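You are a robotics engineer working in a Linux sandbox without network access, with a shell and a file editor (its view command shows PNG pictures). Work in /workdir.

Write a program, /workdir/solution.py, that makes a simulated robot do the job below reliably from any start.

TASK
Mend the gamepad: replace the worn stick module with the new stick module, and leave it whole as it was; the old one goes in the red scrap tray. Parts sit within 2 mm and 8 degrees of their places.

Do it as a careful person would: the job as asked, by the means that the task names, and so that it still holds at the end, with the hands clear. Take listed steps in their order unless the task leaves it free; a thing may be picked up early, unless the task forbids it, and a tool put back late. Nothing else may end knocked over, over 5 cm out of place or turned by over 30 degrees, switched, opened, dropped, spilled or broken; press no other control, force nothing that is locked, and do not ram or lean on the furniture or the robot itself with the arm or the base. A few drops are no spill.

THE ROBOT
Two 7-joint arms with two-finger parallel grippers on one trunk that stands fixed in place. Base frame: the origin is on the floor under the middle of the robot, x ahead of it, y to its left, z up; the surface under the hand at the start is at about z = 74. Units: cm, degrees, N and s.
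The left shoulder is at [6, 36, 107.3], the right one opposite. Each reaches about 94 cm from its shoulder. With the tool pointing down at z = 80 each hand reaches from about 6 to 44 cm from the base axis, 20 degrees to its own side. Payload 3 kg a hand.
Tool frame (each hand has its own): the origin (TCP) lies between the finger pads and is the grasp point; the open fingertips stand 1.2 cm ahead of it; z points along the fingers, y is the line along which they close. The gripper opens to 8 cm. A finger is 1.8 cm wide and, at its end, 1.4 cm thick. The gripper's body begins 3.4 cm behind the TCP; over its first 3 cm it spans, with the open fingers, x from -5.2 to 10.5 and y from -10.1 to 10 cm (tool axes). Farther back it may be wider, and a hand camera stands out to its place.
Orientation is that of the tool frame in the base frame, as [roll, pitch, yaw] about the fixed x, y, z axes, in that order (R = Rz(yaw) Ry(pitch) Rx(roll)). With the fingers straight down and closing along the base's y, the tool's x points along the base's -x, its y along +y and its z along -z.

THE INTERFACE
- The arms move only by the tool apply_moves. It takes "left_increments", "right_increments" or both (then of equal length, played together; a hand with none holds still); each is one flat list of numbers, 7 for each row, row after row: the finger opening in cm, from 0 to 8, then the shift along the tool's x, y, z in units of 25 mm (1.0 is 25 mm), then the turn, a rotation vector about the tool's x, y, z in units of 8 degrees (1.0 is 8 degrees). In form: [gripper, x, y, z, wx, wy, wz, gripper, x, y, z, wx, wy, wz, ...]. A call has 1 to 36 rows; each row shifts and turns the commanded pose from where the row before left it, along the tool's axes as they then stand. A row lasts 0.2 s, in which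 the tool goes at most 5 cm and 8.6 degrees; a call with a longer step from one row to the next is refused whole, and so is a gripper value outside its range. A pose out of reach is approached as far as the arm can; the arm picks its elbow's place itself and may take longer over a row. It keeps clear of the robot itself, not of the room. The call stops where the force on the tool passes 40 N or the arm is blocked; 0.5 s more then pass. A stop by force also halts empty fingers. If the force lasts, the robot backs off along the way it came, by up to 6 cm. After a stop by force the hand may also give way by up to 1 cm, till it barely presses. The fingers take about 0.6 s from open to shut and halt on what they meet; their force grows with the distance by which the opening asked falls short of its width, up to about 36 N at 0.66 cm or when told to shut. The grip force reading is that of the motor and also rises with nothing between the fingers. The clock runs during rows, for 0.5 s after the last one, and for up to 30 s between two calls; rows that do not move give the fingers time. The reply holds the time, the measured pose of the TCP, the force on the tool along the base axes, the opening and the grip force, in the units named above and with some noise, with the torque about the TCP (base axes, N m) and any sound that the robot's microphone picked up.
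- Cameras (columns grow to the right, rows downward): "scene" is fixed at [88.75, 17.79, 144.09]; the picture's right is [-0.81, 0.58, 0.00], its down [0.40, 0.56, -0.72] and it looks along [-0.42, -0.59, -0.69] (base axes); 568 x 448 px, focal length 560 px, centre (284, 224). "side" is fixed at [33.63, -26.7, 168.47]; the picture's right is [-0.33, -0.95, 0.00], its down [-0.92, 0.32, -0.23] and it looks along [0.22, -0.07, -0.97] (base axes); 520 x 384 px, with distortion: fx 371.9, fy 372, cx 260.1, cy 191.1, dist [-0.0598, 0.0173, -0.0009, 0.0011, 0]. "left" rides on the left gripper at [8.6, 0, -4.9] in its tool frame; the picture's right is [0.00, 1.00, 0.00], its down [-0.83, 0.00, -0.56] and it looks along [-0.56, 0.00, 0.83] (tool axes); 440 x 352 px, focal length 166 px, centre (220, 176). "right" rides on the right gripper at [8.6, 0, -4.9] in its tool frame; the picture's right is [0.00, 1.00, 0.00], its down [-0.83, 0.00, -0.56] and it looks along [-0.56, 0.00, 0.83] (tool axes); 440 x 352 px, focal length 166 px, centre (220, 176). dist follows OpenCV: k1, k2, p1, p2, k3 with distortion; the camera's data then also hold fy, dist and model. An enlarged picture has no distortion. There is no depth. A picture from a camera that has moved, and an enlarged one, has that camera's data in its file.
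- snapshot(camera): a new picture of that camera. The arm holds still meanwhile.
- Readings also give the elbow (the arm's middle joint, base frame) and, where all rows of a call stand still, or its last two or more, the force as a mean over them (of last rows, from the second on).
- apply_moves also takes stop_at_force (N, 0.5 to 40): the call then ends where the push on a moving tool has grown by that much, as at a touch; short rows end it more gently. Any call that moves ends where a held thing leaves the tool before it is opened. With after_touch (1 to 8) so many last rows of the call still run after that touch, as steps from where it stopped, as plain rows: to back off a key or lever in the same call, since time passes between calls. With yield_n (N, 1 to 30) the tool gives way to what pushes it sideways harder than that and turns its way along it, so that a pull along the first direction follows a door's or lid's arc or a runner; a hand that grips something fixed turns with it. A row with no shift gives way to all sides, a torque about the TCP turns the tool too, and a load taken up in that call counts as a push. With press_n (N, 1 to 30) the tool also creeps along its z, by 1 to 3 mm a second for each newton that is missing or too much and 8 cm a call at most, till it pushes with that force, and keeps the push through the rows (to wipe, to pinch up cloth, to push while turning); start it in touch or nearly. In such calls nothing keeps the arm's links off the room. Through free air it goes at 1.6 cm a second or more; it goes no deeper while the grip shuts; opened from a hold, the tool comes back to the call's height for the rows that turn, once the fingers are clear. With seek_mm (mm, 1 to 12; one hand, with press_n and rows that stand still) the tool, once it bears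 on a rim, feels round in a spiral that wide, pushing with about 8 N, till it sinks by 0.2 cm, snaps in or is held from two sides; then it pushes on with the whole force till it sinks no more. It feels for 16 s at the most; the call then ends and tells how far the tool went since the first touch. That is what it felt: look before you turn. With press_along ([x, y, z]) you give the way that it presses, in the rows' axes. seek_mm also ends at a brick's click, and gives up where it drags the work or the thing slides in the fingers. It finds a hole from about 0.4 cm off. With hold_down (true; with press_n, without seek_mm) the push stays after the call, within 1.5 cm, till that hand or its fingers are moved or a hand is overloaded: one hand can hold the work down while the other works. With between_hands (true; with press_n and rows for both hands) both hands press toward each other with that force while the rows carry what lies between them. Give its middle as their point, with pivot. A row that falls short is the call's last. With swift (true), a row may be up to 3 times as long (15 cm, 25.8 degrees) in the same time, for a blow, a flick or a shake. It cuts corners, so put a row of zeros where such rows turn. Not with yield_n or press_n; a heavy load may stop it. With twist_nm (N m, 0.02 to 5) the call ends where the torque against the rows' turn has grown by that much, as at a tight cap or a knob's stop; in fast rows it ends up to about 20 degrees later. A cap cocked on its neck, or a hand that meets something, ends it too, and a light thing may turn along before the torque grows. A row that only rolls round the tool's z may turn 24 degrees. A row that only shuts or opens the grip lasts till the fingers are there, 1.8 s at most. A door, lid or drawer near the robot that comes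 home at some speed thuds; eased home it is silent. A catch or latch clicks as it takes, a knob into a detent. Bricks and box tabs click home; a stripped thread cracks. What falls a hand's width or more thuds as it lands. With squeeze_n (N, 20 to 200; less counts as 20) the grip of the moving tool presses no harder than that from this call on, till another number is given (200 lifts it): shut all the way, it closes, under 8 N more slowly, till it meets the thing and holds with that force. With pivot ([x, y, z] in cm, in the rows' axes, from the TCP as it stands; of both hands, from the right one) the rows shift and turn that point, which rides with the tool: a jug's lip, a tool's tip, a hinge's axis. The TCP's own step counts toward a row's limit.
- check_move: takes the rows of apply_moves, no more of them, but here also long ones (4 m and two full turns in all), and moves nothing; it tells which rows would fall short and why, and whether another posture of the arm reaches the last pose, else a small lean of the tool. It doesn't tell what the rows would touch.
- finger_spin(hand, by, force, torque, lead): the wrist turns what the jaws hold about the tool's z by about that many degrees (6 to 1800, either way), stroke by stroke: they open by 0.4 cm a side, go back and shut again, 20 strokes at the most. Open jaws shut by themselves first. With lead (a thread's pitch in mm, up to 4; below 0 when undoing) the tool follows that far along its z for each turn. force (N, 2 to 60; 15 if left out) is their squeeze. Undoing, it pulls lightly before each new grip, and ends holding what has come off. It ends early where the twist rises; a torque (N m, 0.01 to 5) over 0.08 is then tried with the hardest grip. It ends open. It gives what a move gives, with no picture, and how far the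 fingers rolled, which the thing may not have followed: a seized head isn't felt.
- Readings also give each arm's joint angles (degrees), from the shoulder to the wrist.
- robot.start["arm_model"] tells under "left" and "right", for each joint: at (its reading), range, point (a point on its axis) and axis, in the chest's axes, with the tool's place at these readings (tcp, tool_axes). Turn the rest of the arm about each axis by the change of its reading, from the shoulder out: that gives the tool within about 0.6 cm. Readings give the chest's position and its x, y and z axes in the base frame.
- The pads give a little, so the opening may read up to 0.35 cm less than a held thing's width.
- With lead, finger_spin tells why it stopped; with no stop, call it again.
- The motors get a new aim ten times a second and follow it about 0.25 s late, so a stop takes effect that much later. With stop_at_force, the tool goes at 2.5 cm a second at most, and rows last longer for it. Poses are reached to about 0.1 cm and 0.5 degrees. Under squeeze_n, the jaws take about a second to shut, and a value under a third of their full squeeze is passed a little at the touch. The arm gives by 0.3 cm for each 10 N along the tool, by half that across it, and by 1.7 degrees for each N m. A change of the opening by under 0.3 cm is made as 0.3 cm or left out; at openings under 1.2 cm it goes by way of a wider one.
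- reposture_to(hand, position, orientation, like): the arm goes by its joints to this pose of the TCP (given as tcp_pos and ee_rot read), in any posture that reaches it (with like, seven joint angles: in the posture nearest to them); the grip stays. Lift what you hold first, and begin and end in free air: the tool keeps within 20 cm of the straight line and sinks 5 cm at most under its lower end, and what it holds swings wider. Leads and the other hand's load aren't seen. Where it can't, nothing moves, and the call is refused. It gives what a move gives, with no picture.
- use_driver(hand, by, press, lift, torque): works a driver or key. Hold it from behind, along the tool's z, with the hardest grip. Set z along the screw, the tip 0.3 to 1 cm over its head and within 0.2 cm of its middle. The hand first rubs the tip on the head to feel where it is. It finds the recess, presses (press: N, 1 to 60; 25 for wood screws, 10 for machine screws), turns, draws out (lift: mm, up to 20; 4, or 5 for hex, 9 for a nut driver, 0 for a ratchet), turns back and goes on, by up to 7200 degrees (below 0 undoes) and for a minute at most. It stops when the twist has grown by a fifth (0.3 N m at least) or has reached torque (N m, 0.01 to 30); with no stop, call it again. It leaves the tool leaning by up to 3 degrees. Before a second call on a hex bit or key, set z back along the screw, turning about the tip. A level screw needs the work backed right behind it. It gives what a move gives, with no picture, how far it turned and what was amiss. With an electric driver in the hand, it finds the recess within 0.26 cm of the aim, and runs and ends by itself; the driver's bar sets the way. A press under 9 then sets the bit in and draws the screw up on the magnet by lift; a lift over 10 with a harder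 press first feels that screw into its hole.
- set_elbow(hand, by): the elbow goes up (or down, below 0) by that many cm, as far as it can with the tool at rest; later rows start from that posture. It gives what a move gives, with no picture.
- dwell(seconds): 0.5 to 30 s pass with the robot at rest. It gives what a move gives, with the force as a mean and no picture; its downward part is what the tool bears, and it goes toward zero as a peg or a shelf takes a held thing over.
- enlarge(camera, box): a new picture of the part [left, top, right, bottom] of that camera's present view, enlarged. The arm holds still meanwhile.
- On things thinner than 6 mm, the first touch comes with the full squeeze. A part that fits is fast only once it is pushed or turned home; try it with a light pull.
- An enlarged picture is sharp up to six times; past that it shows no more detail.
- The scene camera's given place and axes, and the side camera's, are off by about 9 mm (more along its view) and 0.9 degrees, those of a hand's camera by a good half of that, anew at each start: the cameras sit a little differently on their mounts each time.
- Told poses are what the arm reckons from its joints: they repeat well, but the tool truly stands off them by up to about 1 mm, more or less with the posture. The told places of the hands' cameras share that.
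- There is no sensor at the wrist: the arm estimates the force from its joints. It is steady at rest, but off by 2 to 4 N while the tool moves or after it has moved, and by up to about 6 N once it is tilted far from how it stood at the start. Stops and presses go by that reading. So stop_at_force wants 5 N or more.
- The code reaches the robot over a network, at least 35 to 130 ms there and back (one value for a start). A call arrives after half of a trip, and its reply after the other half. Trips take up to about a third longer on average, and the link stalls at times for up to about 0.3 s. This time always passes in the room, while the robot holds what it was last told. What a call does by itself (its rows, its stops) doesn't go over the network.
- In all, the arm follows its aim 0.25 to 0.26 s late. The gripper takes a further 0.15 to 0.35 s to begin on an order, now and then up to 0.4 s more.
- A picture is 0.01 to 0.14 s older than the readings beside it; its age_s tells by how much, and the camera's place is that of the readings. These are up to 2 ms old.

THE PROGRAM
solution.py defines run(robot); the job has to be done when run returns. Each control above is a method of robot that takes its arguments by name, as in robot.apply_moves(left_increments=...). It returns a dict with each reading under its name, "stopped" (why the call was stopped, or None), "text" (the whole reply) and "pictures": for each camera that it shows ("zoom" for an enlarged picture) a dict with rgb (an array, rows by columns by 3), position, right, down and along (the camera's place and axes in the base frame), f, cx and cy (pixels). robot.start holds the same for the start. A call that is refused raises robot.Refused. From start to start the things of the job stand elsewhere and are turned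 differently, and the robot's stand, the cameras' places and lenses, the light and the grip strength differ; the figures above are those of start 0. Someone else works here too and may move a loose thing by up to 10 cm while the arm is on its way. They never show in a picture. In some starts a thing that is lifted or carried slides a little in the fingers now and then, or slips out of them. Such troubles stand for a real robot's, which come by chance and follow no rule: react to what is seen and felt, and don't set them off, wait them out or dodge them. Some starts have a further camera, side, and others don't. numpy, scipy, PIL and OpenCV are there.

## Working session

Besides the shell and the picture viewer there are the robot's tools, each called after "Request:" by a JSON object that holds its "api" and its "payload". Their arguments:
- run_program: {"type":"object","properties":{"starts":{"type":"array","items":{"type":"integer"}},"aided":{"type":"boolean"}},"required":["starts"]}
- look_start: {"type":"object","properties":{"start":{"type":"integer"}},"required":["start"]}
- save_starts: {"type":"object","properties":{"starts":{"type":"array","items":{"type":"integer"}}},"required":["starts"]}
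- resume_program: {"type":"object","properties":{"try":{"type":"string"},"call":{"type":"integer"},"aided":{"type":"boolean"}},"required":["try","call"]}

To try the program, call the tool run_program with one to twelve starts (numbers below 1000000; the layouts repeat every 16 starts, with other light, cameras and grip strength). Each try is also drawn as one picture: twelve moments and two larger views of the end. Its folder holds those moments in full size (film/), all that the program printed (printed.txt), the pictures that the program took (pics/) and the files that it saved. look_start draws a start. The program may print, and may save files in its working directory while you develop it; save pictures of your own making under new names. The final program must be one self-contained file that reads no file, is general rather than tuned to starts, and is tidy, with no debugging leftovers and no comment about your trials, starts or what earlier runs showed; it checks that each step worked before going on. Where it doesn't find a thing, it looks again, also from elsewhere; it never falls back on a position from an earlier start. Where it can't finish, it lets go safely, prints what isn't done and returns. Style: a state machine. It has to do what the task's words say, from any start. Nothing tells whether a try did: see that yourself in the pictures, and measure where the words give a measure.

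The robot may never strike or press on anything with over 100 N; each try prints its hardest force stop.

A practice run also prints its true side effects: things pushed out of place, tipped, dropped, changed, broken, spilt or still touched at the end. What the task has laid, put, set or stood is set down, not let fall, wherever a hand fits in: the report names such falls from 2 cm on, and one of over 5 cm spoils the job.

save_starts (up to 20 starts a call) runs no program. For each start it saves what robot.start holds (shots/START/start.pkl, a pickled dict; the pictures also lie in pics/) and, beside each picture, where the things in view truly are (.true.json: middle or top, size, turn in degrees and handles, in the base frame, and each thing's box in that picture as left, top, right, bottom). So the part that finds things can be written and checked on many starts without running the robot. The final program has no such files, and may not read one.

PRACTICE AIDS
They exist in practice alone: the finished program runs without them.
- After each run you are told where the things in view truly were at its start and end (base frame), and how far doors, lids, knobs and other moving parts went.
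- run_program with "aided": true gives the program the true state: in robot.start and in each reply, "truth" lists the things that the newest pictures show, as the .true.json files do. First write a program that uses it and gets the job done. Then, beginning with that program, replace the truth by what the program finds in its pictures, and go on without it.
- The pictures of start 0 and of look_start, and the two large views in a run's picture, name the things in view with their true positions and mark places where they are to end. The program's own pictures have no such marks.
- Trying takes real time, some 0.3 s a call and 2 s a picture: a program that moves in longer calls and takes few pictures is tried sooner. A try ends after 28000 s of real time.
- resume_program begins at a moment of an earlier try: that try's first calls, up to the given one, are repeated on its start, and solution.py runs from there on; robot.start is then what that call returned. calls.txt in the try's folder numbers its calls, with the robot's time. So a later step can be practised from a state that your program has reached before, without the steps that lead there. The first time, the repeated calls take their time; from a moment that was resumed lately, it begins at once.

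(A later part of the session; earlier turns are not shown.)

View /tmp/m_scene0.png

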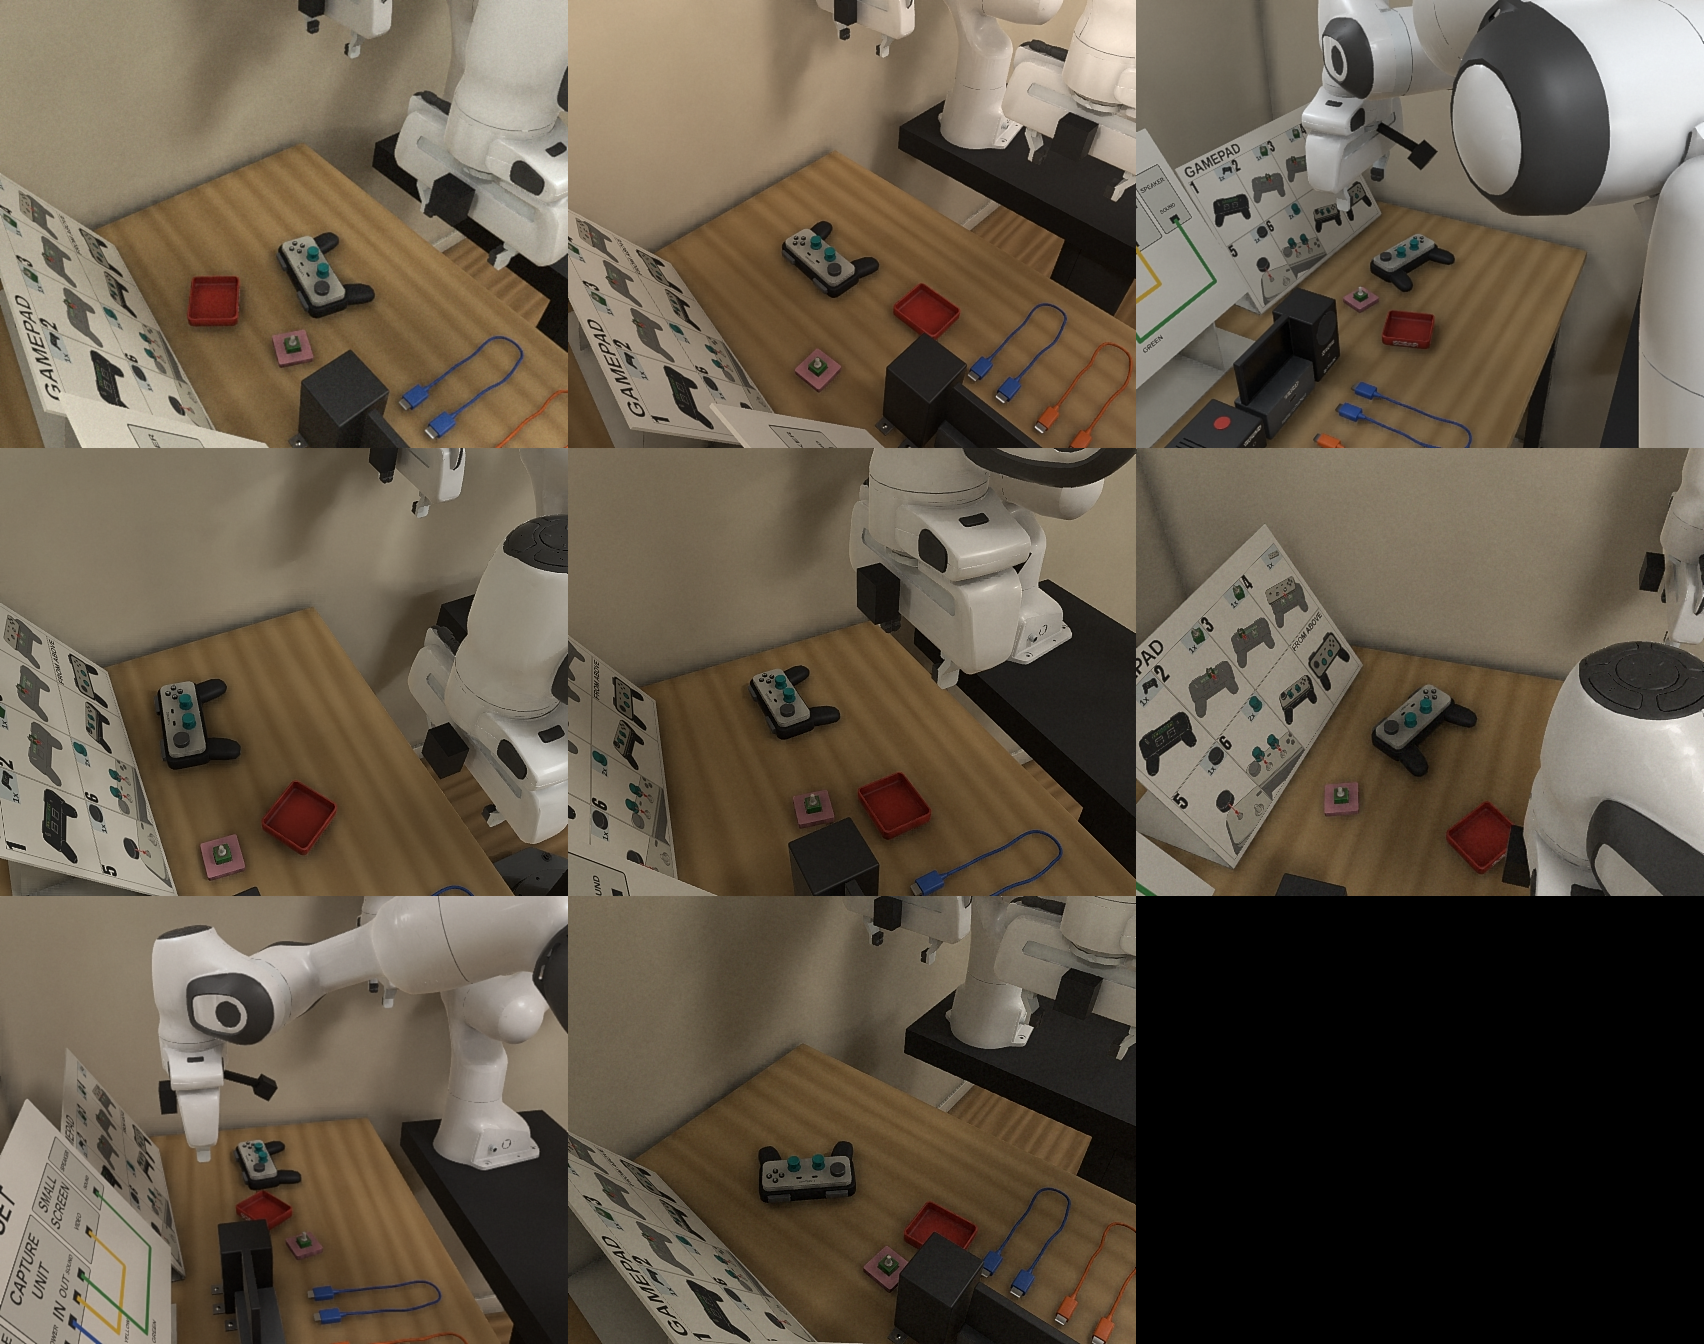

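View /tmp/m_scene1.png

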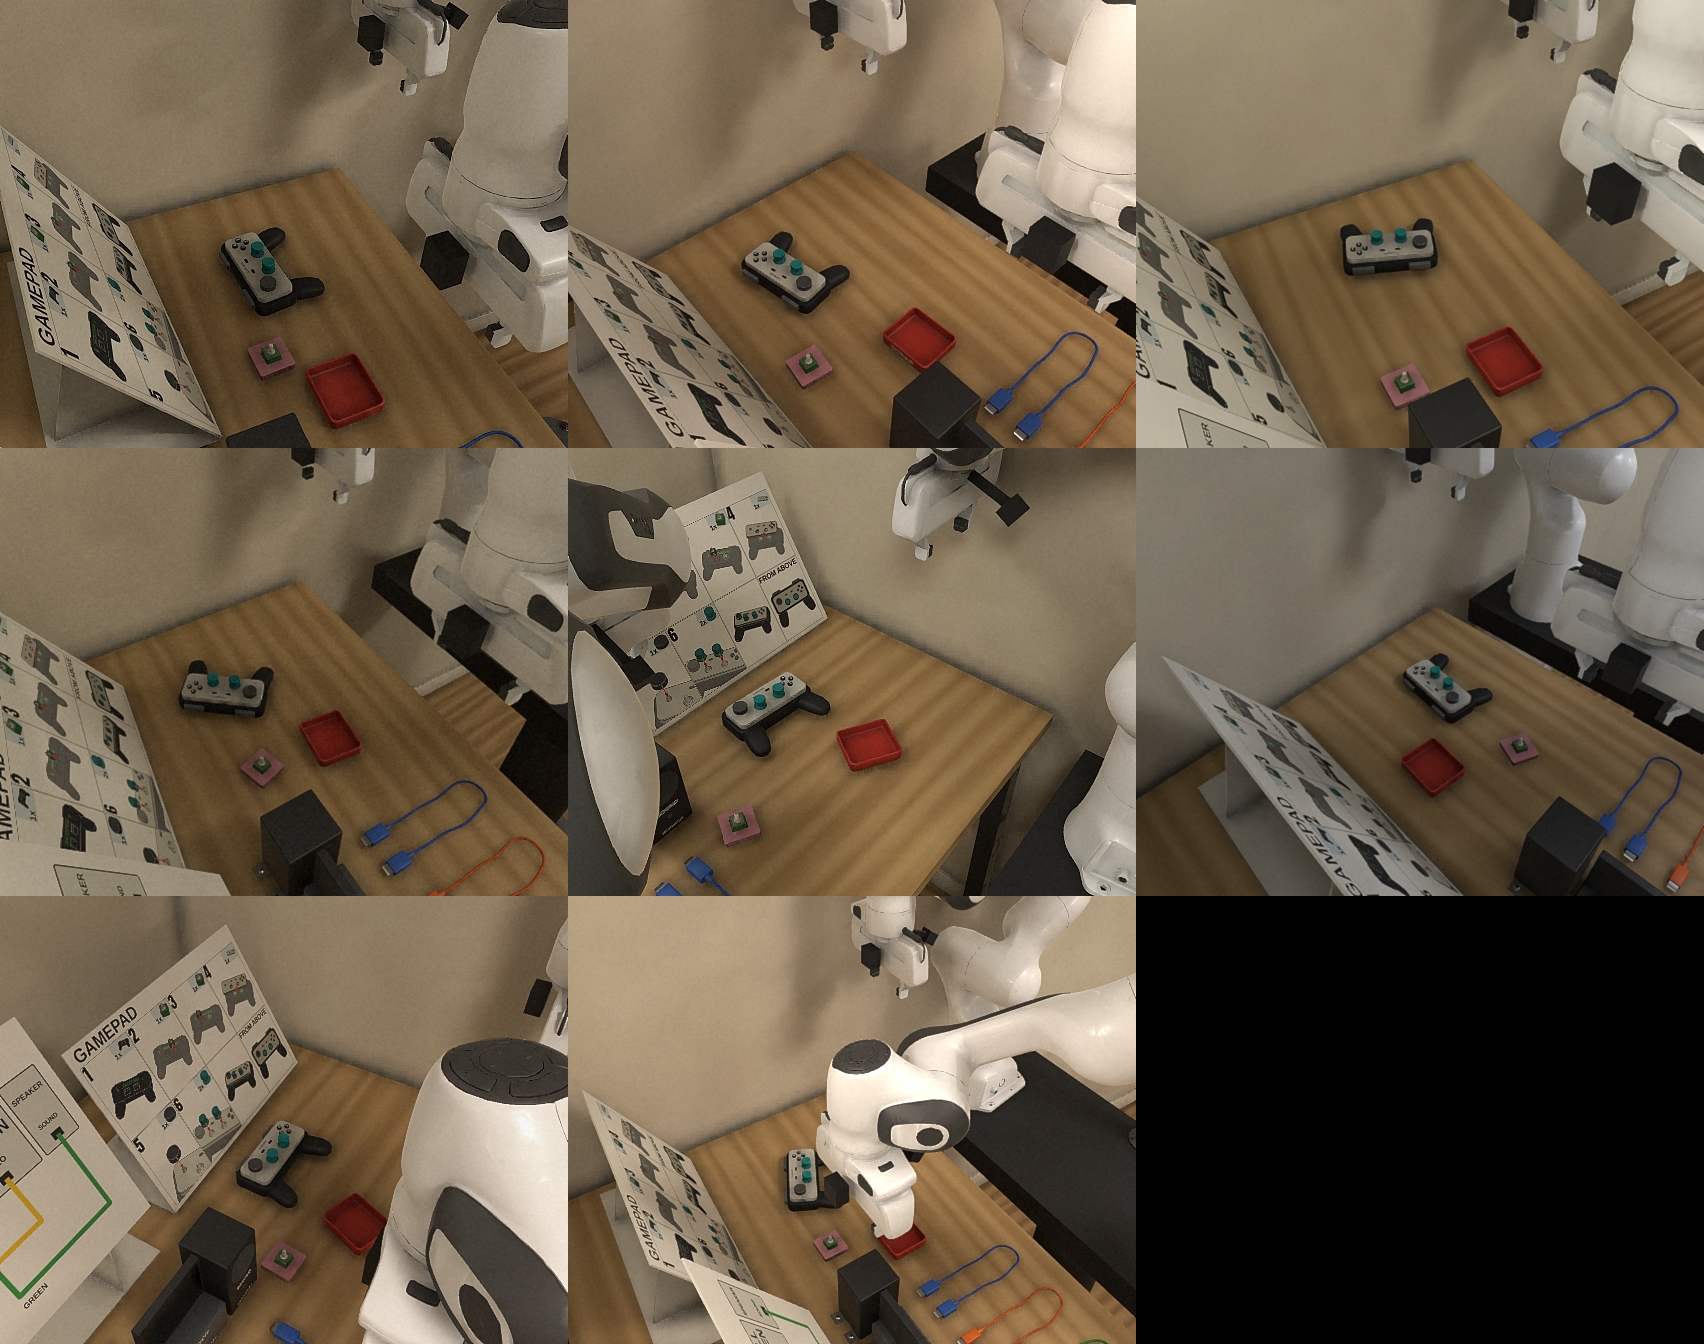

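```bash
cd /workdir; cat > /tmp/t.py <<'E'
import json,pickle,glob
for i in range(16):
    T={}
    for f in glob.glob(f'shots/{i}/pics/*.true.json'):
        for t in json.load(open(f))['things']:
            if any(k in t['name'] for k in('plug','lead')): continue
            T[(t['name'],tuple(t.get('centre',t.get('top',[]))))]=t
    d=pickle.load(open(f'shots/{i}/start.pkl','rb'))
    print(i,d['left_tcp_pos'],d['right_tcp_pos'],d['chest position'],list(d['pictures']))
    for k,t in sorted(T.items()): print('   ',k,t.get('size'),t.get('yaw'),t.get('foot_top_z'))
E
python3 /tmp/t.py
```

```text
0 [48.25, -5.27, 101.74] [36.75, -42.26, 105.98] [-0.01, 0.0, 107.31] ['scene', 'right', 'left', 'side']
    ('direction disc', (52.2, -22.6, 77.7)) [2.4, 2.4, 0.9] -104.0 [77.2, 78.1]
    ('faceplate', (50.5, -27.1, 76.8)) [13.6, 5.4, 1.3] -104.0 [76.2, 77.5]
    ('gamepad shell', (48.5, -26.6, 75.9)) [15.7, 11.8, 3.8] -104.0 [74.0, 77.8]
    ('pink parts holder', (60.9, -18.2, 74.5)) [5.0, 5.0, 1.0] -112.0 [74.0, 75.0]
    ('red scrap tray', (65.8, -31.8, 74.4)) [7.6, 6.6] 56.0 None
    ('stick module', (60.9, -18.2, 76.0)) [2.0, 2.0, 2.8] -112.0 [74.6, 77.4]
    ('thumb cap', (49.1, -28.7, 78.1)) [2.1, 2.1, 1.7] -104.0 [77.2, 78.9]
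    ('thumb cap', (50.0, -25.0, 78.1)) [2.1, 2.1, 1.7] -104.0 [77.2, 78.9]
1 [48.45, 3.07, 107.07] [36.03, -42.93, 103.8] [0.01, -0.01, 107.3] ['scene', 'right', 'left', 'side']
    ('direction disc', (60.8, -24.8, 77.7)) [2.4, 2.4, 0.9] -93.0 [77.2, 78.1]
    ('faceplate', (59.9, -29.6, 76.8)) [13.6, 5.4, 1.3] -93.0 [76.2, 77.5]
    ('gamepad shell', (57.9, -29.5, 75.9)) [15.7, 11.8, 3.8] -93.0 [74.0, 77.8]
    ('red scrap tray', (55.0, -9.5, 74.4)) [7.6, 6.6] 90.0 None
    ('red scrap tray', (55.0, -9.5, 75.0)) [8.5, 7.5, 2.0] -90.0 [74.0, 76.0]
    ('stick module', (74.2, -14.2, 76.0)) [2.0, 2.0, 2.8] -85.0 [74.6, 77.4]
    ('thumb cap', (58.9, -31.4, 78.1)) [2.1, 2.1, 1.7] -93.0 [77.2, 78.9]
    ('thumb cap', (59.1, -27.7, 78.1)) [2.1, 2.1, 1.7] -93.0 [77.2, 78.9]
2 [54.75, -3.8, 107.66] [33.7, -44.71, 103.65] [0.0, 0.0, 107.3] ['scene', 'right', 'left', 'side']
    ('direction disc', (64.4, -28.1, 77.7)) [2.4, 2.4, 0.9] -108.0 [77.2, 78.1]
    ('faceplate', (62.3, -32.5, 76.8)) [13.6, 5.4, 1.3] -108.0 [76.2, 77.5]
    ('gamepad shell', (60.4, -31.9, 75.9)) [15.7, 11.8, 3.8] -108.0 [74.0, 77.8]
    ('pink parts holder', (64.2, -17.3, 74.5)) [5.0, 5.0, 1.0] -109.0 [74.0, 75.0]
    ('red scrap tray', (52.0, -13.0, 74.4)) [7.6, 6.6] 16.0 None
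    ('red scrap tray', (52.0, -13.0, 75.0)) [8.5, 7.5, 2.0] -164.0 [74.0, 76.0]
    ('stick module', (64.2, -17.3, 76.0)) [2.0, 2.0, 2.8] -109.0 [74.6, 77.4]
    ('thumb cap', (60.8, -34.0, 78.1)) [2.1, 2.1, 1.7] -108.0 [77.2, 78.9]
    ('thumb cap', (62.1, -30.4, 78.1)) [2.1, 2.1, 1.7] -108.0 [77.2, 78.9]
    ('wiring chart', (84.4, 21.5, 92.8)) [42.0, 19.3, 37.5] -90.0 [74.0, 111.5]
3 [48.26, -5.1, 99.17] [32.0, -45.94, 104.12] [0.0, 0.02, 107.3] ['scene', 'right', 'left', 'side']
    ('direction disc', (70.8, -36.1, 77.7)) [2.4, 2.4, 0.9] -100.0 [77.2, 78.1]
    ('faceplate', (69.4, -40.7, 76.8)) [13.6, 5.4, 1.3] -100.0 [76.2, 77.5]
    ('gamepad shell', (67.4, -40.4, 75.9)) [15.7, 11.8, 3.8] -100.0 [74.0, 77.8]
    ('pink parts holder', (71.1, -18.0, 74.5)) [5.0, 5.0, 1.0] -96.0 [74.0, 75.0]
    ('red scrap tray', (59.5, -19.1, 74.4)) [7.6, 6.6] -149.0 None
    ('red scrap tray', (59.5, -19.1, 75.0)) [8.5, 7.5, 2.0] 31.0 [74.0, 76.0]
    ('stick module', (71.1, -18.0, 76.0)) [2.0, 2.0, 2.8] -96.0 [74.6, 77.4]
    ('thumb cap', (68.2, -42.4, 78.1)) [2.1, 2.1, 1.7] -100.0 [77.2, 78.9]
    ('thumb cap', (68.8, -38.7, 78.1)) [2.1, 2.1, 1.7] -100.0 [77.2, 78.9]
4 [48.45, -2.24, 108.34] [26.48, -40.67, 109.06] [0.02, 0.01, 107.3] ['scene', 'right', 'left', 'side']
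    ('direction disc', (51.7, -31.7, 77.7)) [2.4, 2.4, 0.9] -90.0 [77.2, 78.1]
    ('faceplate', (51.1, -36.5, 76.8)) [13.6, 5.4, 1.3] -90.0 [76.2, 77.5]
    ('gamepad shell', (49.1, -36.5, 75.9)) [15.7, 11.8, 3.8] -90.0 [74.0, 77.8]
    ('pink parts holder', (55.1, -14.4, 74.5)) [5.0, 5.0, 1.0] -103.0 [74.0, 75.0]
    ('red scrap tray', (45.0, -9.5, 74.4)) [7.6, 6.6] 90.0 None
    ('red scrap tray', (45.0, -9.5, 75.0)) [8.5, 7.5, 2.0] -90.0 [74.0, 76.0]
    ('stick module', (55.1, -14.4, 76.0)) [2.0, 2.0, 2.8] -103.0 [74.6, 77.4]
    ('thumb cap', (50.2, -38.4, 78.1)) [2.1, 2.1, 1.7] -90.0 [77.2, 78.9]
    ('thumb cap', (50.2, -34.6, 78.1)) [2.1, 2.1, 1.7] -90.0 [77.2, 78.9]
5 [48.33, -4.31, 101.8] [36.81, -47.3, 100.49] [0.01, 0.02, 107.29] ['scene', 'right', 'left', 'side']
    ('direction disc', (73.3, -38.2, 77.7)) [2.4, 2.4, 0.9] -117.0 [77.2, 78.1]
    ('faceplate', (70.6, -42.3, 76.8)) [13.6, 5.4, 1.3] -117.0 [76.2, 77.5]
    ('gamepad shell', (68.8, -41.3, 75.9)) [15.7, 11.8, 3.8] -117.0 [74.0, 77.8]
    ('red scrap tray', (56.0, -24.2, 74.4)) [7.6, 6.6] 54.0 None
    ('red scrap tray', (56.0, -24.2, 75.0)) [8.5, 7.5, 2.0] -126.0 [74.0, 76.0]
    ('stick module', (77.6, -25.7, 76.0)) [2.0, 2.0, 2.8] -71.0 [74.6, 77.4]
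    ('thumb cap', (68.9, -43.5, 78.1)) [2.1, 2.1, 1.7] -117.0 [77.2, 78.9]
    ('thumb cap', (70.6, -40.1, 78.1)) [2.1, 2.1, 1.7] -117.0 [77.2, 78.9]
6 [63.76, -3.8, 101.81] [26.71, -40.53, 109.06] [-0.0, 0.01, 107.28] ['scene', 'right', 'left', 'side']
    ('direction disc', (52.9, -30.5, 77.7)) [2.4, 2.4, 0.9] -84.0 [77.2, 78.1]
    ('faceplate', (52.8, -35.4, 76.8)) [13.6, 5.4, 1.3] -84.0 [76.2, 77.5]
    ('gamepad leaflet', (80.4, -24.6, 87.3)) [42.0, 19.3, 26.5] -83.0 [74.0, 100.5]
    ('gamepad shell', (50.8, -35.6, 75.9)) [15.7, 11.8, 3.8] -84.0 [74.0, 77.8]
    ('pink parts holder', (47.8, -9.2, 74.5)) [5.0, 5.0, 1.0] -75.0 [74.0, 75.0]
    ('red scrap tray', (53.4, -19.7, 74.4)) [7.6, 6.6] -55.0 None
    ('red scrap tray', (53.4, -19.7, 75.0)) [8.5, 7.5, 2.0] 125.0 [74.0, 76.0]
    ('stick module', (47.8, -9.2, 76.0)) [2.0, 2.0, 2.8] -75.0 [74.6, 77.4]
    ('thumb cap', (51.7, -33.6, 78.1)) [2.1, 2.1, 1.7] -84.0 [77.2, 78.9]
    ('thumb cap', (52.1, -37.3, 78.1)) [2.1, 2.1, 1.7] -84.0 [77.2, 78.9]
    ('wiring chart', (79.4, 21.5, 92.8)) [42.0, 19.3, 37.5] -90.0 [74.0, 111.5]
7 [47.81, -8.26, 107.98] [35.87, -39.07, 103.81] [-0.0, -0.01, 107.3] ['scene', 'right', 'left', 'side']
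    ('direction disc', (58.8, -33.3, 77.7)) [2.4, 2.4, 0.9] -46.0 [77.2, 78.1]
    ('faceplate', (61.7, -37.2, 76.8)) [13.6, 5.4, 1.3] -46.0 [76.2, 77.5]
    ('gamepad shell', (60.2, -38.6, 75.9)) [15.7, 11.8, 3.8] -46.0 [74.0, 77.8]
    ('pink parts holder', (66.5, -18.1, 74.5)) [5.0, 5.0, 1.0] -96.0 [74.0, 75.0]
    ('red scrap tray', (57.4, -15.4, 74.4)) [7.6, 6.6] 92.0 None
    ('red scrap tray', (57.4, -15.4, 75.0)) [8.5, 7.5, 2.0] -88.0 [74.0, 76.0]
    ('stick module', (66.5, -18.1, 76.0)) [2.0, 2.0, 2.8] -96.0 [74.6, 77.4]
    ('thumb cap', (59.7, -36.4, 78.1)) [2.1, 2.1, 1.7] -46.0 [77.2, 78.9]
    ('thumb cap', (62.3, -39.2, 78.1)) [2.1, 2.1, 1.7] -46.0 [77.2, 78.9]
8 [53.09, -0.9, 99.16] [38.63, -40.53, 100.43] [-0.01, 0.01, 107.3] ['scene', 'right', 'left', 'side']
    ('direction disc', (63.1, -28.0, 77.7)) [2.4, 2.4, 0.9] -85.0 [77.2, 78.1]
    ('faceplate', (62.9, -32.8, 76.8)) [13.6, 5.4, 1.3] -85.0 [76.2, 77.5]
    ('gamepad shell', (60.9, -33.0, 75.9)) [15.7, 11.8, 3.8] -85.0 [74.0, 77.8]
    ('pink parts holder', (66.6, -17.9, 74.5)) [5.0, 5.0, 1.0] -88.0 [74.0, 75.0]
    ('red scrap tray', (60.0, -9.5, 74.4)) [7.6, 6.6] 90.0 None
    ('red scrap tray', (60.0, -9.5, 75.0)) [8.5, 7.5, 2.0] -90.0 [74.0, 76.0]
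    ('stick module', (66.6, -17.9, 76.0)) [2.0, 2.0, 2.8] -88.0 [74.6, 77.4]
    ('thumb cap', (61.8, -31.0, 78.1)) [2.1, 2.1, 1.7] -85.0 [77.2, 78.9]
    ('thumb cap', (62.1, -34.8, 78.1)) [2.1, 2.1, 1.7] -85.0 [77.2, 78.9]
9 [48.21, -5.51, 103.45] [37.66, -49.04, 106.38] [-0.02, 0.02, 107.29] ['scene', 'right', 'left', 'side']
    ('direction disc', (55.4, -39.2, 77.7)) [2.4, 2.4, 0.9] -80.0 [77.2, 78.1]
    ('faceplate', (55.6, -44.0, 76.8)) [13.6, 5.4, 1.3] -80.0 [76.2, 77.5]
    ('gamepad shell', (53.7, -44.4, 75.9)) [15.7, 11.8, 3.8] -80.0 [74.0, 77.8]
    ('red scrap tray', (48.2, -21.3, 74.4)) [7.6, 6.6] -87.0 None
    ('red scrap tray', (48.2, -21.3, 75.0)) [8.5, 7.5, 2.0] 93.0 [74.0, 76.0]
    ('stick module', (63.0, -28.7, 76.0)) [2.0, 2.0, 2.8] -98.0 [74.6, 77.4]
    ('thumb cap', (54.4, -42.3, 78.1)) [2.1, 2.1, 1.7] -80.0 [77.2, 78.9]
    ('thumb cap', (55.1, -46.0, 78.1)) [2.1, 2.1, 1.7] -80.0 [77.2, 78.9]
    ('wiring chart', (79.4, 11.5, 92.8)) [42.0, 19.3, 37.5] -90.0 [74.0, 111.5]
10 [62.07, -2.32, 106.15] [40.4, -46.14, 102.49] [-0.01, 0.01, 107.28] ['scene', 'right', 'left', 'side']
    ('direction disc', (65.4, -38.2, 77.7)) [2.4, 2.4, 0.9] -21.0 [77.2, 78.1]
    ('faceplate', (69.7, -40.5, 76.8)) [13.6, 5.4, 1.3] -21.0 [76.2, 77.5]
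    ('gamepad shell', (69.0, -42.3, 75.9)) [15.7, 11.8, 3.8] -21.0 [74.0, 77.8]
    ('pink parts holder', (78.5, -17.3, 74.5)) [5.0, 5.0, 1.0] -90.0 [74.0, 75.0]
    ('red scrap tray', (65.0, -14.5, 74.4)) [7.6, 6.6] 90.0 None
    ('red scrap tray', (65.0, -14.5, 75.0)) [8.5, 7.5, 2.0] -90.0 [74.0, 76.0]
    ('stick module', (78.5, -17.3, 76.0)) [2.0, 2.0, 2.8] -90.0 [74.6, 77.4]
    ('thumb cap', (67.6, -40.6, 78.1)) [2.1, 2.1, 1.7] -21.0 [77.2, 78.9]
    ('thumb cap', (71.2, -42.0, 78.1)) [2.1, 2.1, 1.7] -21.0 [77.2, 78.9]
11 [48.41, 2.31, 104.87] [38.63, -40.54, 103.78] [-0.01, -0.0, 107.29] ['scene', 'right', 'left', 'side']
    ('direction disc', (60.6, -27.8, 77.7)) [2.4, 2.4, 0.9] -39.0 [77.2, 78.1]
    ('faceplate', (63.9, -31.4, 76.8)) [13.6, 5.4, 1.3] -39.0 [76.2, 77.5]
    ('gamepad shell', (62.6, -32.9, 75.9)) [15.7, 11.8, 3.8] -39.0 [74.0, 77.8]
    ('pink parts holder', (65.4, -15.4, 74.5)) [5.0, 5.0, 1.0] -74.0 [74.0, 75.0]
    ('red scrap tray', (53.2, -14.4, 74.4)) [7.6, 6.6] 83.0 None
    ('red scrap tray', (53.2, -14.4, 75.0)) [8.5, 7.5, 2.0] -97.0 [74.0, 76.0]
    ('stick module', (65.4, -15.4, 76.0)) [2.0, 2.0, 2.8] -74.0 [74.6, 77.4]
    ('thumb cap', (61.9, -30.8, 78.1)) [2.1, 2.1, 1.7] -39.0 [77.2, 78.9]
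    ('thumb cap', (64.8, -33.3, 78.1)) [2.1, 2.1, 1.7] -39.0 [77.2, 78.9]
12 [59.09, 1.36, 100.04] [41.72, -42.71, 105.72] [0.0, -0.01, 107.29] ['scene', 'right', 'left', 'side']
    ('direction disc', (62.4, -19.6, 77.7)) [2.4, 2.4, 0.9] -97.0 [77.2, 78.1]
    ('faceplate', (61.3, -24.3, 76.8)) [13.6, 5.4, 1.3] -97.0 [76.2, 77.5]
    ('gamepad shell', (59.3, -24.1, 75.9)) [15.7, 11.8, 3.8] -97.0 [74.0, 77.8]
    ('pink parts holder', (48.1, -5.4, 74.5)) [5.0, 5.0, 1.0] -119.0 [74.0, 75.0]
    ('red scrap tray', (42.9, -28.2, 74.4)) [7.6, 6.6] -121.0 None
    ('red scrap tray', (42.9, -28.2, 75.0)) [8.5, 7.5, 2.0] 59.0 [74.0, 76.0]
    ('stick module', (48.1, -5.4, 76.0)) [2.0, 2.0, 2.8] -119.0 [74.6, 77.4]
    ('thumb cap', (60.2, -26.1, 78.1)) [2.1, 2.1, 1.7] -97.0 [77.2, 78.9]
    ('thumb cap', (60.6, -22.3, 78.1)) [2.1, 2.1, 1.7] -97.0 [77.2, 78.9]
    ('wiring chart', (79.4, 21.5, 92.8)) [42.0, 19.3, 37.5] -90.0 [74.0, 111.5]
13 [48.52, -1.83, 101.87] [34.08, -44.43, 109.06] [0.01, -0.01, 107.29] ['scene', 'right', 'left', 'side']
    ('direction disc', (45.4, -29.3, 77.7)) [2.4, 2.4, 0.9] -98.0 [77.2, 78.1]
    ('faceplate', (44.2, -34.0, 76.8)) [13.6, 5.4, 1.3] -98.0 [76.2, 77.5]
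    ('gamepad shell', (42.2, -33.7, 75.9)) [15.7, 11.8, 3.8] -98.0 [74.0, 77.8]
    ('pink parts holder', (44.3, -15.0, 74.5)) [5.0, 5.0, 1.0] -115.0 [74.0, 75.0]
    ('red scrap tray', (57.4, -23.0, 74.4)) [7.6, 6.6] 83.0 None
    ('red scrap tray', (57.4, -23.0, 75.0)) [8.5, 7.5, 2.0] -97.0 [74.0, 76.0]
    ('stick module', (44.3, -15.0, 76.0)) [2.0, 2.0, 2.8] -115.0 [74.6, 77.4]
    ('thumb cap', (43.1, -35.8, 78.1)) [2.1, 2.1, 1.7] -98.0 [77.2, 78.9]
    ('thumb cap', (43.6, -32.0, 78.1)) [2.1, 2.1, 1.7] -98.0 [77.2, 78.9]
14 [40.82, 4.03, 105.01] [39.49, -45.59, 101.22] [-0.01, 0.01, 107.29] ['scene', 'right', 'left', 'side']
    ('direction disc', (74.9, -23.6, 77.7)) [2.4, 2.4, 0.9] -89.0 [77.2, 78.1]
    ('faceplate', (74.4, -28.4, 76.8)) [13.6, 5.4, 1.3] -89.0 [76.2, 77.5]
    ('gamepad shell', (72.4, -28.4, 75.9)) [15.7, 11.8, 3.8] -89.0 [74.0, 77.8]
    ('red scrap tray', (56.4, -23.2, 74.4)) [7.6, 6.6] 159.0 None
    ('red scrap tray', (56.4, -23.2, 75.0)) [8.5, 7.5, 2.0] -21.0 [74.0, 76.0]
    ('stick module', (63.0, -12.0, 76.0)) [2.0, 2.0, 2.8] -93.0 [74.6, 77.4]
    ('thumb cap', (73.4, -26.5, 78.1)) [2.1, 2.1, 1.7] -89.0 [77.2, 78.9]
    ('thumb cap', (73.5, -30.3, 78.1)) [2.1, 2.1, 1.7] -89.0 [77.2, 78.9]
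15 [57.71, -3.45, 98.47] [27.32, -40.07, 109.06] [-0.01, 0.01, 107.31] ['scene', 'right', 'left', 'side']
    ('direction disc', (56.2, -27.5, 77.7)) [2.4, 2.4, 0.9] -117.0 [77.2, 78.1]
    ('faceplate', (53.4, -31.4, 76.8)) [13.6, 5.4, 1.3] -117.0 [76.2, 77.5]
    ('gamepad shell', (51.7, -30.5, 75.9)) [15.7, 11.8, 3.8] -117.0 [74.0, 77.8]
    ('pink parts holder', (57.0, -14.7, 74.5)) [5.0, 5.0, 1.0] -91.0 [74.0, 75.0]
    ('red scrap tray', (45.0, -9.5, 74.4)) [7.6, 6.6] 90.0 None
    ('red scrap tray', (45.0, -9.5, 75.0)) [8.5, 7.5, 2.0] -90.0 [74.0, 76.0]
    ('stick module', (57.0, -14.7, 76.0)) [2.0, 2.0, 2.8] -91.0 [74.6, 77.4]
    ('thumb cap', (51.8, -32.7, 78.1)) [2.1, 2.1, 1.7] -117.0 [77.2, 78.9]
    ('thumb cap', (53.5, -29.3, 78.1)) [2.1, 2.1, 1.7] -117.0 [77.2, 78.9]
    ('wiring chart', (79.4, 21.5, 92.8)) [42.0, 19.3, 37.5] -90.0 [74.0, 111.5]
```

```bash
mkdir -p /workdir/dev; cd /workdir; cat > dev/base.py <<'E'
import numpy as np, cv2, pickle
from scipy.spatial.transform import Rotation as Rot

def Rof(rpy): return Rot.from_euler('xyz', rpy, degrees=True).as_matrix()
def down(yaw, lean=0.0):
    # tool x points along heading yaw+180 ; lean>0 tips the fingers toward heading yaw
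    return Rot.from_euler('z', yaw, degrees=True).as_matrix() @ Rot.from_euler('y', -lean, degrees=True).as_matrix() @ np.diag([-1.,1,-1])
class Arm:
    def __init__(s, robot, side):
        s.robot=robot; s.side=side; s.last=robot.start; s.grip=8.0
        s.sync()
    def sync(s):
        s.p=np.array(s.last[s.side+'_tcp_pos']); s.R=Rof(s.last[s.side+'_ee_rot'])
    @property
    def pos(s): return np.array(s.last[s.side+'_tcp_pos'])
    def rows(s,p,R,grip,step=3.0,turn=7.0):
        p=np.array(p,float)
        rv=Rot.from_matrix(s.R.T@R).as_rotvec()
        n=int(max(1,np.ceil(np.linalg.norm(p-s.p)/step),np.ceil(np.degrees(np.linalg.norm(rv))/turn)))
        out=[]; Rc=s.R.copy()
        for i in range(n):
            out.append([grip,*(Rc.T@(p-s.p)/n/2.5),*(np.degrees(rv)/n/8)])
            Rc=Rc@Rot.from_rotvec(rv/n).as_matrix()
        return out
    def send(s,rows,**k):
        for i in range(0,len(rows),36):
            r=s.robot.apply_moves(**{s.side+'_increments':[float(v) for row in rows[i:i+36] for v in row]},**k)
            s.last=r
            if r['stopped']: break
        return r
    def go(s,p=None,R=None,grip=None,step=3.0,turn=7.0,still=0,**k):
        p=s.p if p is None else np.array(p,float); R=s.R if R is None else R
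        if grip is not None: s.grip=grip
        r=s.send(s.rows(p,R,s.grip,step,turn)+[[s.grip,0,0,0,0,0,0]]*still,**k)
        if r['stopped'] or 'press_n' in k: s.sync()
        else: s.p,s.R=p,R
        return r
def show(r,side='right',tag=''):
    print(tag, r['clock'], r[side+'_tcp_pos'], r[side+'_ee_rot'], 'F',r[side+'_force'], 'w',r[side+'_width'], r[side+'_finger_force'], r['stopped'], list(r.get('pictures',{})))
E
cat dev/base.py > solution.py; cat >> solution.py <<'E'
def run(robot):
    A=Arm(robot,'right')
    r=robot.enlarge(camera='side',box=[100,0,310,155]); print(r['text'])
    r=robot.enlarge(camera='side',box=[105,20,205,95])
    r=robot.enlarge(camera='side',box=[200,0,300,75])
    r=robot.enlarge(camera='side',box=[125,80,225,155])
    r=robot.enlarge(camera='side',box=[210,55,310,130])
    r=robot.enlarge(camera='scene',box=[265,225,385,320])
    r=robot.enlarge(camera='scene',box=[255,320,335,380])
    r=A.go([48,-26.6,88],down(-14)); print(r['text']); show(r)
    r=robot.snapshot(camera='right')
    r=robot.enlarge(camera='right',box=[110,60,330,236]); print(r['text']); print({k:v for k,v in r['pictures']['zoom'].items() if k!='rgb'})
    r=A.go([58,-28,92],down(-14,35)); show(r)
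    r=robot.snapshot(camera='right')
    r=robot.enlarge(camera='right',box=[0,50,220,226])
    r=robot.enlarge(camera='right',box=[220,50,440,226])
E
```

```text
(no output)
```

Request:
{"api": "run_program", "payload": {"starts": [0], "aided": true}}

```text
start 0: the program ran to its end; ended at 5 s after 14 calls; force stops 0; side effects: none; picture: runs/002_start0/film.png
truly, at the start (base frame, cm): gamepad shell middle [48.5, -26.6, 75.9], turned -104.0 degrees; stick module middle [60.9, -18.2, 76.0], turned -112.0 degrees; faceplate middle [50.5, -27.1, 76.8], turned -104.0 degrees; thumb cap middle [50.0, -25.0, 78.1], turned -104.0 degrees; thumb cap middle [49.1, -28.7, 78.1], turned -104.0 degrees; direction disc middle [52.2, -22.6, 77.7], turned -104.0 degrees; red scrap tray top [65.8, -31.8, 74.4], turned 56.0 degrees; blue plug middle [52.4, -2.4, 74.6], turned -90.0 degrees; blue plug middle [52.4, 2.4, 74.6], turned -90.0 degrees; blue lead middle [41.2, 0.0, 74.3]; orange plug middle [52.4, 8.6, 74.5], turned -90.0 degrees; orange lead middle [41.2, 11.0, 74.3]; pink parts holder middle [60.9, -18.2, 74.5], turned -112.0 degrees; orange plug middle [52.4, 13.4, 74.5], turned -90.0 degrees; green plug middle [52.7, 19.6, 74.6], turned -90.0 degrees; green lead middle [41.2, 22.0, 74.3]
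truly, at the end (base frame, cm): gamepad shell middle [48.5, -26.6, 75.9], turned -104.0 degrees; stick module middle [60.9, -18.2, 76.0], turned -112.0 degrees; faceplate middle [50.5, -27.1, 76.8], turned -104.0 degrees; thumb cap middle [50.0, -25.0, 78.1], turned -104.0 degrees; thumb cap middle [49.1, -28.7, 78.1], turned -104.0 degrees; direction disc middle [52.2, -22.6, 77.7], turned -104.0 degrees; red scrap tray top [65.8, -31.8, 74.4], turned 56.0 degrees; red scrap tray middle [65.8, -31.8, 75.0], turned -124.0 degrees; pink parts holder middle [60.9, -18.2, 74.5], turned -112.0 degrees; blue plug middle [52.4, -2.4, 74.6], turned -90.0 degrees; gamepad leaflet middle [84.6, -31.9, 87.3], turned -94.0 degrees; blue plug middle [52.4, 2.4, 74.6], turned -90.0 degrees; blue lead middle [41.2, 0.0, 74.3]; orange plug middle [52.4, 8.6, 74.5], turned -90.0 degrees; orange lead middle [41.2, 11.0, 74.3]; orange plug middle [52.4, 13.4, 74.5], turned -90.0 degrees
2.41 times; it has an f, cx and cy of its own
clock: 2.8
left_tcp_pos: [48.22, -5.26, 101.75]
left_ee_rot: [180.0, 0.0, -179.9]
left_force: [0.3, 0.3, 1.3]
left_ft_torque: [0.11, 0.01, -0.03]
left_width: 8.0
left_finger_force: 0.0
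left_joint angles: [39.7, 10.3, 4.9, 113.5, -1.0, 56.2, 45.1]
left_elbow: [16.1, 26.72, 136.9]
right_tcp_pos: [47.94, -26.61, 88.0]
right_ee_rot: [-179.9, 0.0, 166.1]
right_force: [-1.0, -0.7, -0.9]
right_ft_torque: [0.03, -0.19, 0.13]
right_width: 8.0
right_finger_force: 0.2
right_joint angles: [-9.8, 1.3, 22.2, 150.8, -1.1, 28.1, 27.4]
right_elbow: [14.72, -34.29, 138.7]
right joints allow a turn about the tool's z of: [90.0, -230.0]
chest position: [-0.03, 0.0, 107.31]
chest axes: [[1.0, 0.0001, 0.0002], [-0.0001, 1.0, 0.0], [-0.0002, 0.0, 1.0]]
 2.8 [47.94, -26.61, 88.0] [-179.9, 0.0, 166.1] F [-1.0, -0.7, -0.9] w 8.0 0.2 None []
2.00 times; it has an f, cx and cy of its own
{'position': array([ 39.68, -24.52,  92.77]), 'right': array([0.242 , 0.9703, 0.0023]), 'down': array([ 0.8034, -0.2017,  0.5603]), 'along': array([ 0.5441, -0.1337, -0.8283]), 'f': 332.5, 'cx': 220.0, 'cy': 232.0, 'age_s': 0.026}
 4.5 [57.96, -28.03, 92.03] [-179.9, 35.1, 165.7] F [-0.5, 0.2, 0.5] w 8.0 0.1 None []
```

```bash
cd /workdir; ls -R runs/002_start0; cat runs/002_start0/calls.txt; head -c 1500 runs/002_start0/printed.txt; python3 -c "
from PIL import Image
import glob
for f in sorted(glob.glob('runs/002_start0/pics/*.png')): print(f,Image.open(f).size)"
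```

```text
runs/002_start0:
calls.txt
film
film.png
pics
printed.txt
solution.py

runs/002_start0/film:
00_0s.png
01_0s.png
02_0s.png
03_0s.png
04_0s.png
05_0s.png
06_5s.png
07_5s.png
08_5s.png
09_5s.png
10_5s.png
11_5s.png

runs/002_start0/pics:
000_left.json
000_left.png
000_right.json
000_right.png
000_scene.json
000_scene.png
000_side.json
000_side.png
001_zoom.json
001_zoom.png
002_zoom.json
002_zoom.png
003_zoom.json
003_zoom.png
004_zoom.json
004_zoom.png
005_zoom.json
005_zoom.png
006_zoom.json
006_zoom.png
007_zoom.json
007_zoom.png
009_right.json
009_right.png
010_zoom.json
010_zoom.png
012_right.json
012_right.png
013_zoom.json
013_zoom.png
014_zoom.json
014_zoom.png
1 0.1 s enlarge
2 0.1 s enlarge
3 0.2 s enlarge
4 0.2 s enlarge
5 0.3 s enlarge
6 0.3 s enlarge
7 0.4 s enlarge
8 2.8 s apply_moves
9 2.8 s snapshot
10 2.9 s enlarge
11 4.5 s apply_moves
12 4.5 s snapshot
13 4.6 s enlarge
14 4.6 s enlarge
2.41 times; it has an f, cx and cy of its own
clock: 2.8
left_tcp_pos: [48.22, -5.26, 101.75]
left_ee_rot: [180.0, 0.0, -179.9]
left_force: [0.3, 0.3, 1.3]
left_ft_torque: [0.11, 0.01, -0.03]
left_width: 8.0
left_finger_force: 0.0
left_joint angles: [39.7, 10.3, 4.9, 113.5, -1.0, 56.2, 45.1]
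left_elbow: [16.1, 26.72, 136.9]
right_tcp_pos: [47.94, -26.61, 88.0]
right_ee_rot: [-179.9, 0.0, 166.1]
right_force: [-1.0, -0.7, -0.9]
right_ft_torque: [0.03, -0.19, 0.13]
right_width: 8.0
right_finger_force: 0.2
right_joint angles: [-9.8, 1.3, 22.2, 150.8, -1.1, 28.1, 27.4]
right_elbow: [14.72, -34.29, 138.7]
right joints allow a turn about the tool's z of: [90.0, -230.0]
chest position: [-0.03, 0.0, 107.31]
chest axes: [[1.0, 0.0001, 0.0002], [-0.0001, 1.0, 0.0], [-0.0002, 0.0, 1.0]]
 2.8 [47.94, -26.61, 88.0] [-179.9, 0.0, 166.1] F [-1.0, -0.7, -0.9] w 8.0 0.2 None []
2.00 times; it has an f, cx and cy of its own
{'position': array([ 39.68, -24.52,  92.77]), 'right': array([0.242 , 0.9703, 0.0023]), 'down': array([ 0.8034, -0.2017,  0.5603]), 'along': array([ 0.5441, -0.1337, -0.8283]), 'f': 332.5, 'cx': 220.0, 'cy': 232.0, 'age_s': 0.026}
 4.5 [57.96, -28.03, 92.03] [-179.9, 35.1, 165.7] F [-0.5, 0.2, 0.5] w 8.0 0.1 None []
runs/002_start0/pics/000_left.png (440, 352)
runs/002_start0/pics/000_right.png (440, 352)
runs/002_start0/pics/000_scene.png (568, 448)
runs/002_start0/pics/000_side.png (520, 384)
runs/002_start0/pics/001_zoom.png (520, 385)
runs/002_start0/pics/002_zoom.png (520, 385)
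runs/002_start0/pics/003_zoom.png (520, 385)
runs/002_start0/pics/004_zoom.png (520, 385)
runs/002_start0/pics/005_zoom.png (520, 385)
runs/002_start0/pics/006_zoom.png (568, 448)
runs/002_start0/pics/007_zoom.png (568, 448)
runs/002_start0/pics/009_right.png (440, 352)
runs/002_start0/pics/010_zoom.png (440, 352)
runs/002_start0/pics/012_right.png (440, 352)
runs/002_start0/pics/013_zoom.png (440, 352)
runs/002_start0/pics/014_zoom.png (440, 352)
```

```bash
cd /workdir; cat > dev/mont.py <<'E'
import sys
from PIL import Image, ImageDraw
# mont.py out cols scale files...
out,cols,sc=sys.argv[1],int(sys.argv[2]),float(sys.argv[3]); fs=sys.argv[4:]
ims=[Image.open(f).convert('RGB') for f in fs]
ims=[i.resize((int(i.width*sc),int(i.height*sc)),Image.BICUBIC) for i in ims]
w=max(i.width for i in ims);h=max(i.height for i in ims)
M=Image.new('RGB',(w*cols,h*((len(ims)+cols-1)//cols)))
for k,(i,f) in enumerate(zip(ims,fs)):
    M.paste(i,((k%cols)*w,(k//cols)*h)); ImageDraw.Draw(M).text(((k%cols)*w+3,(k//cols)*h+3),f.split('/')[-1],fill=(255,255,0))
M.save(out)
E
P=runs/002_start0/pics; python3 dev/mont.py /tmp/a.png 2 1.4 $P/00[2345]_zoom.png;  python3 dev/mont.py /tmp/b.png 3 1.1 $P/00[67]_zoom.png $P/009_right.png $P/01[034]_zoom.png
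```

```text
(no output)
```

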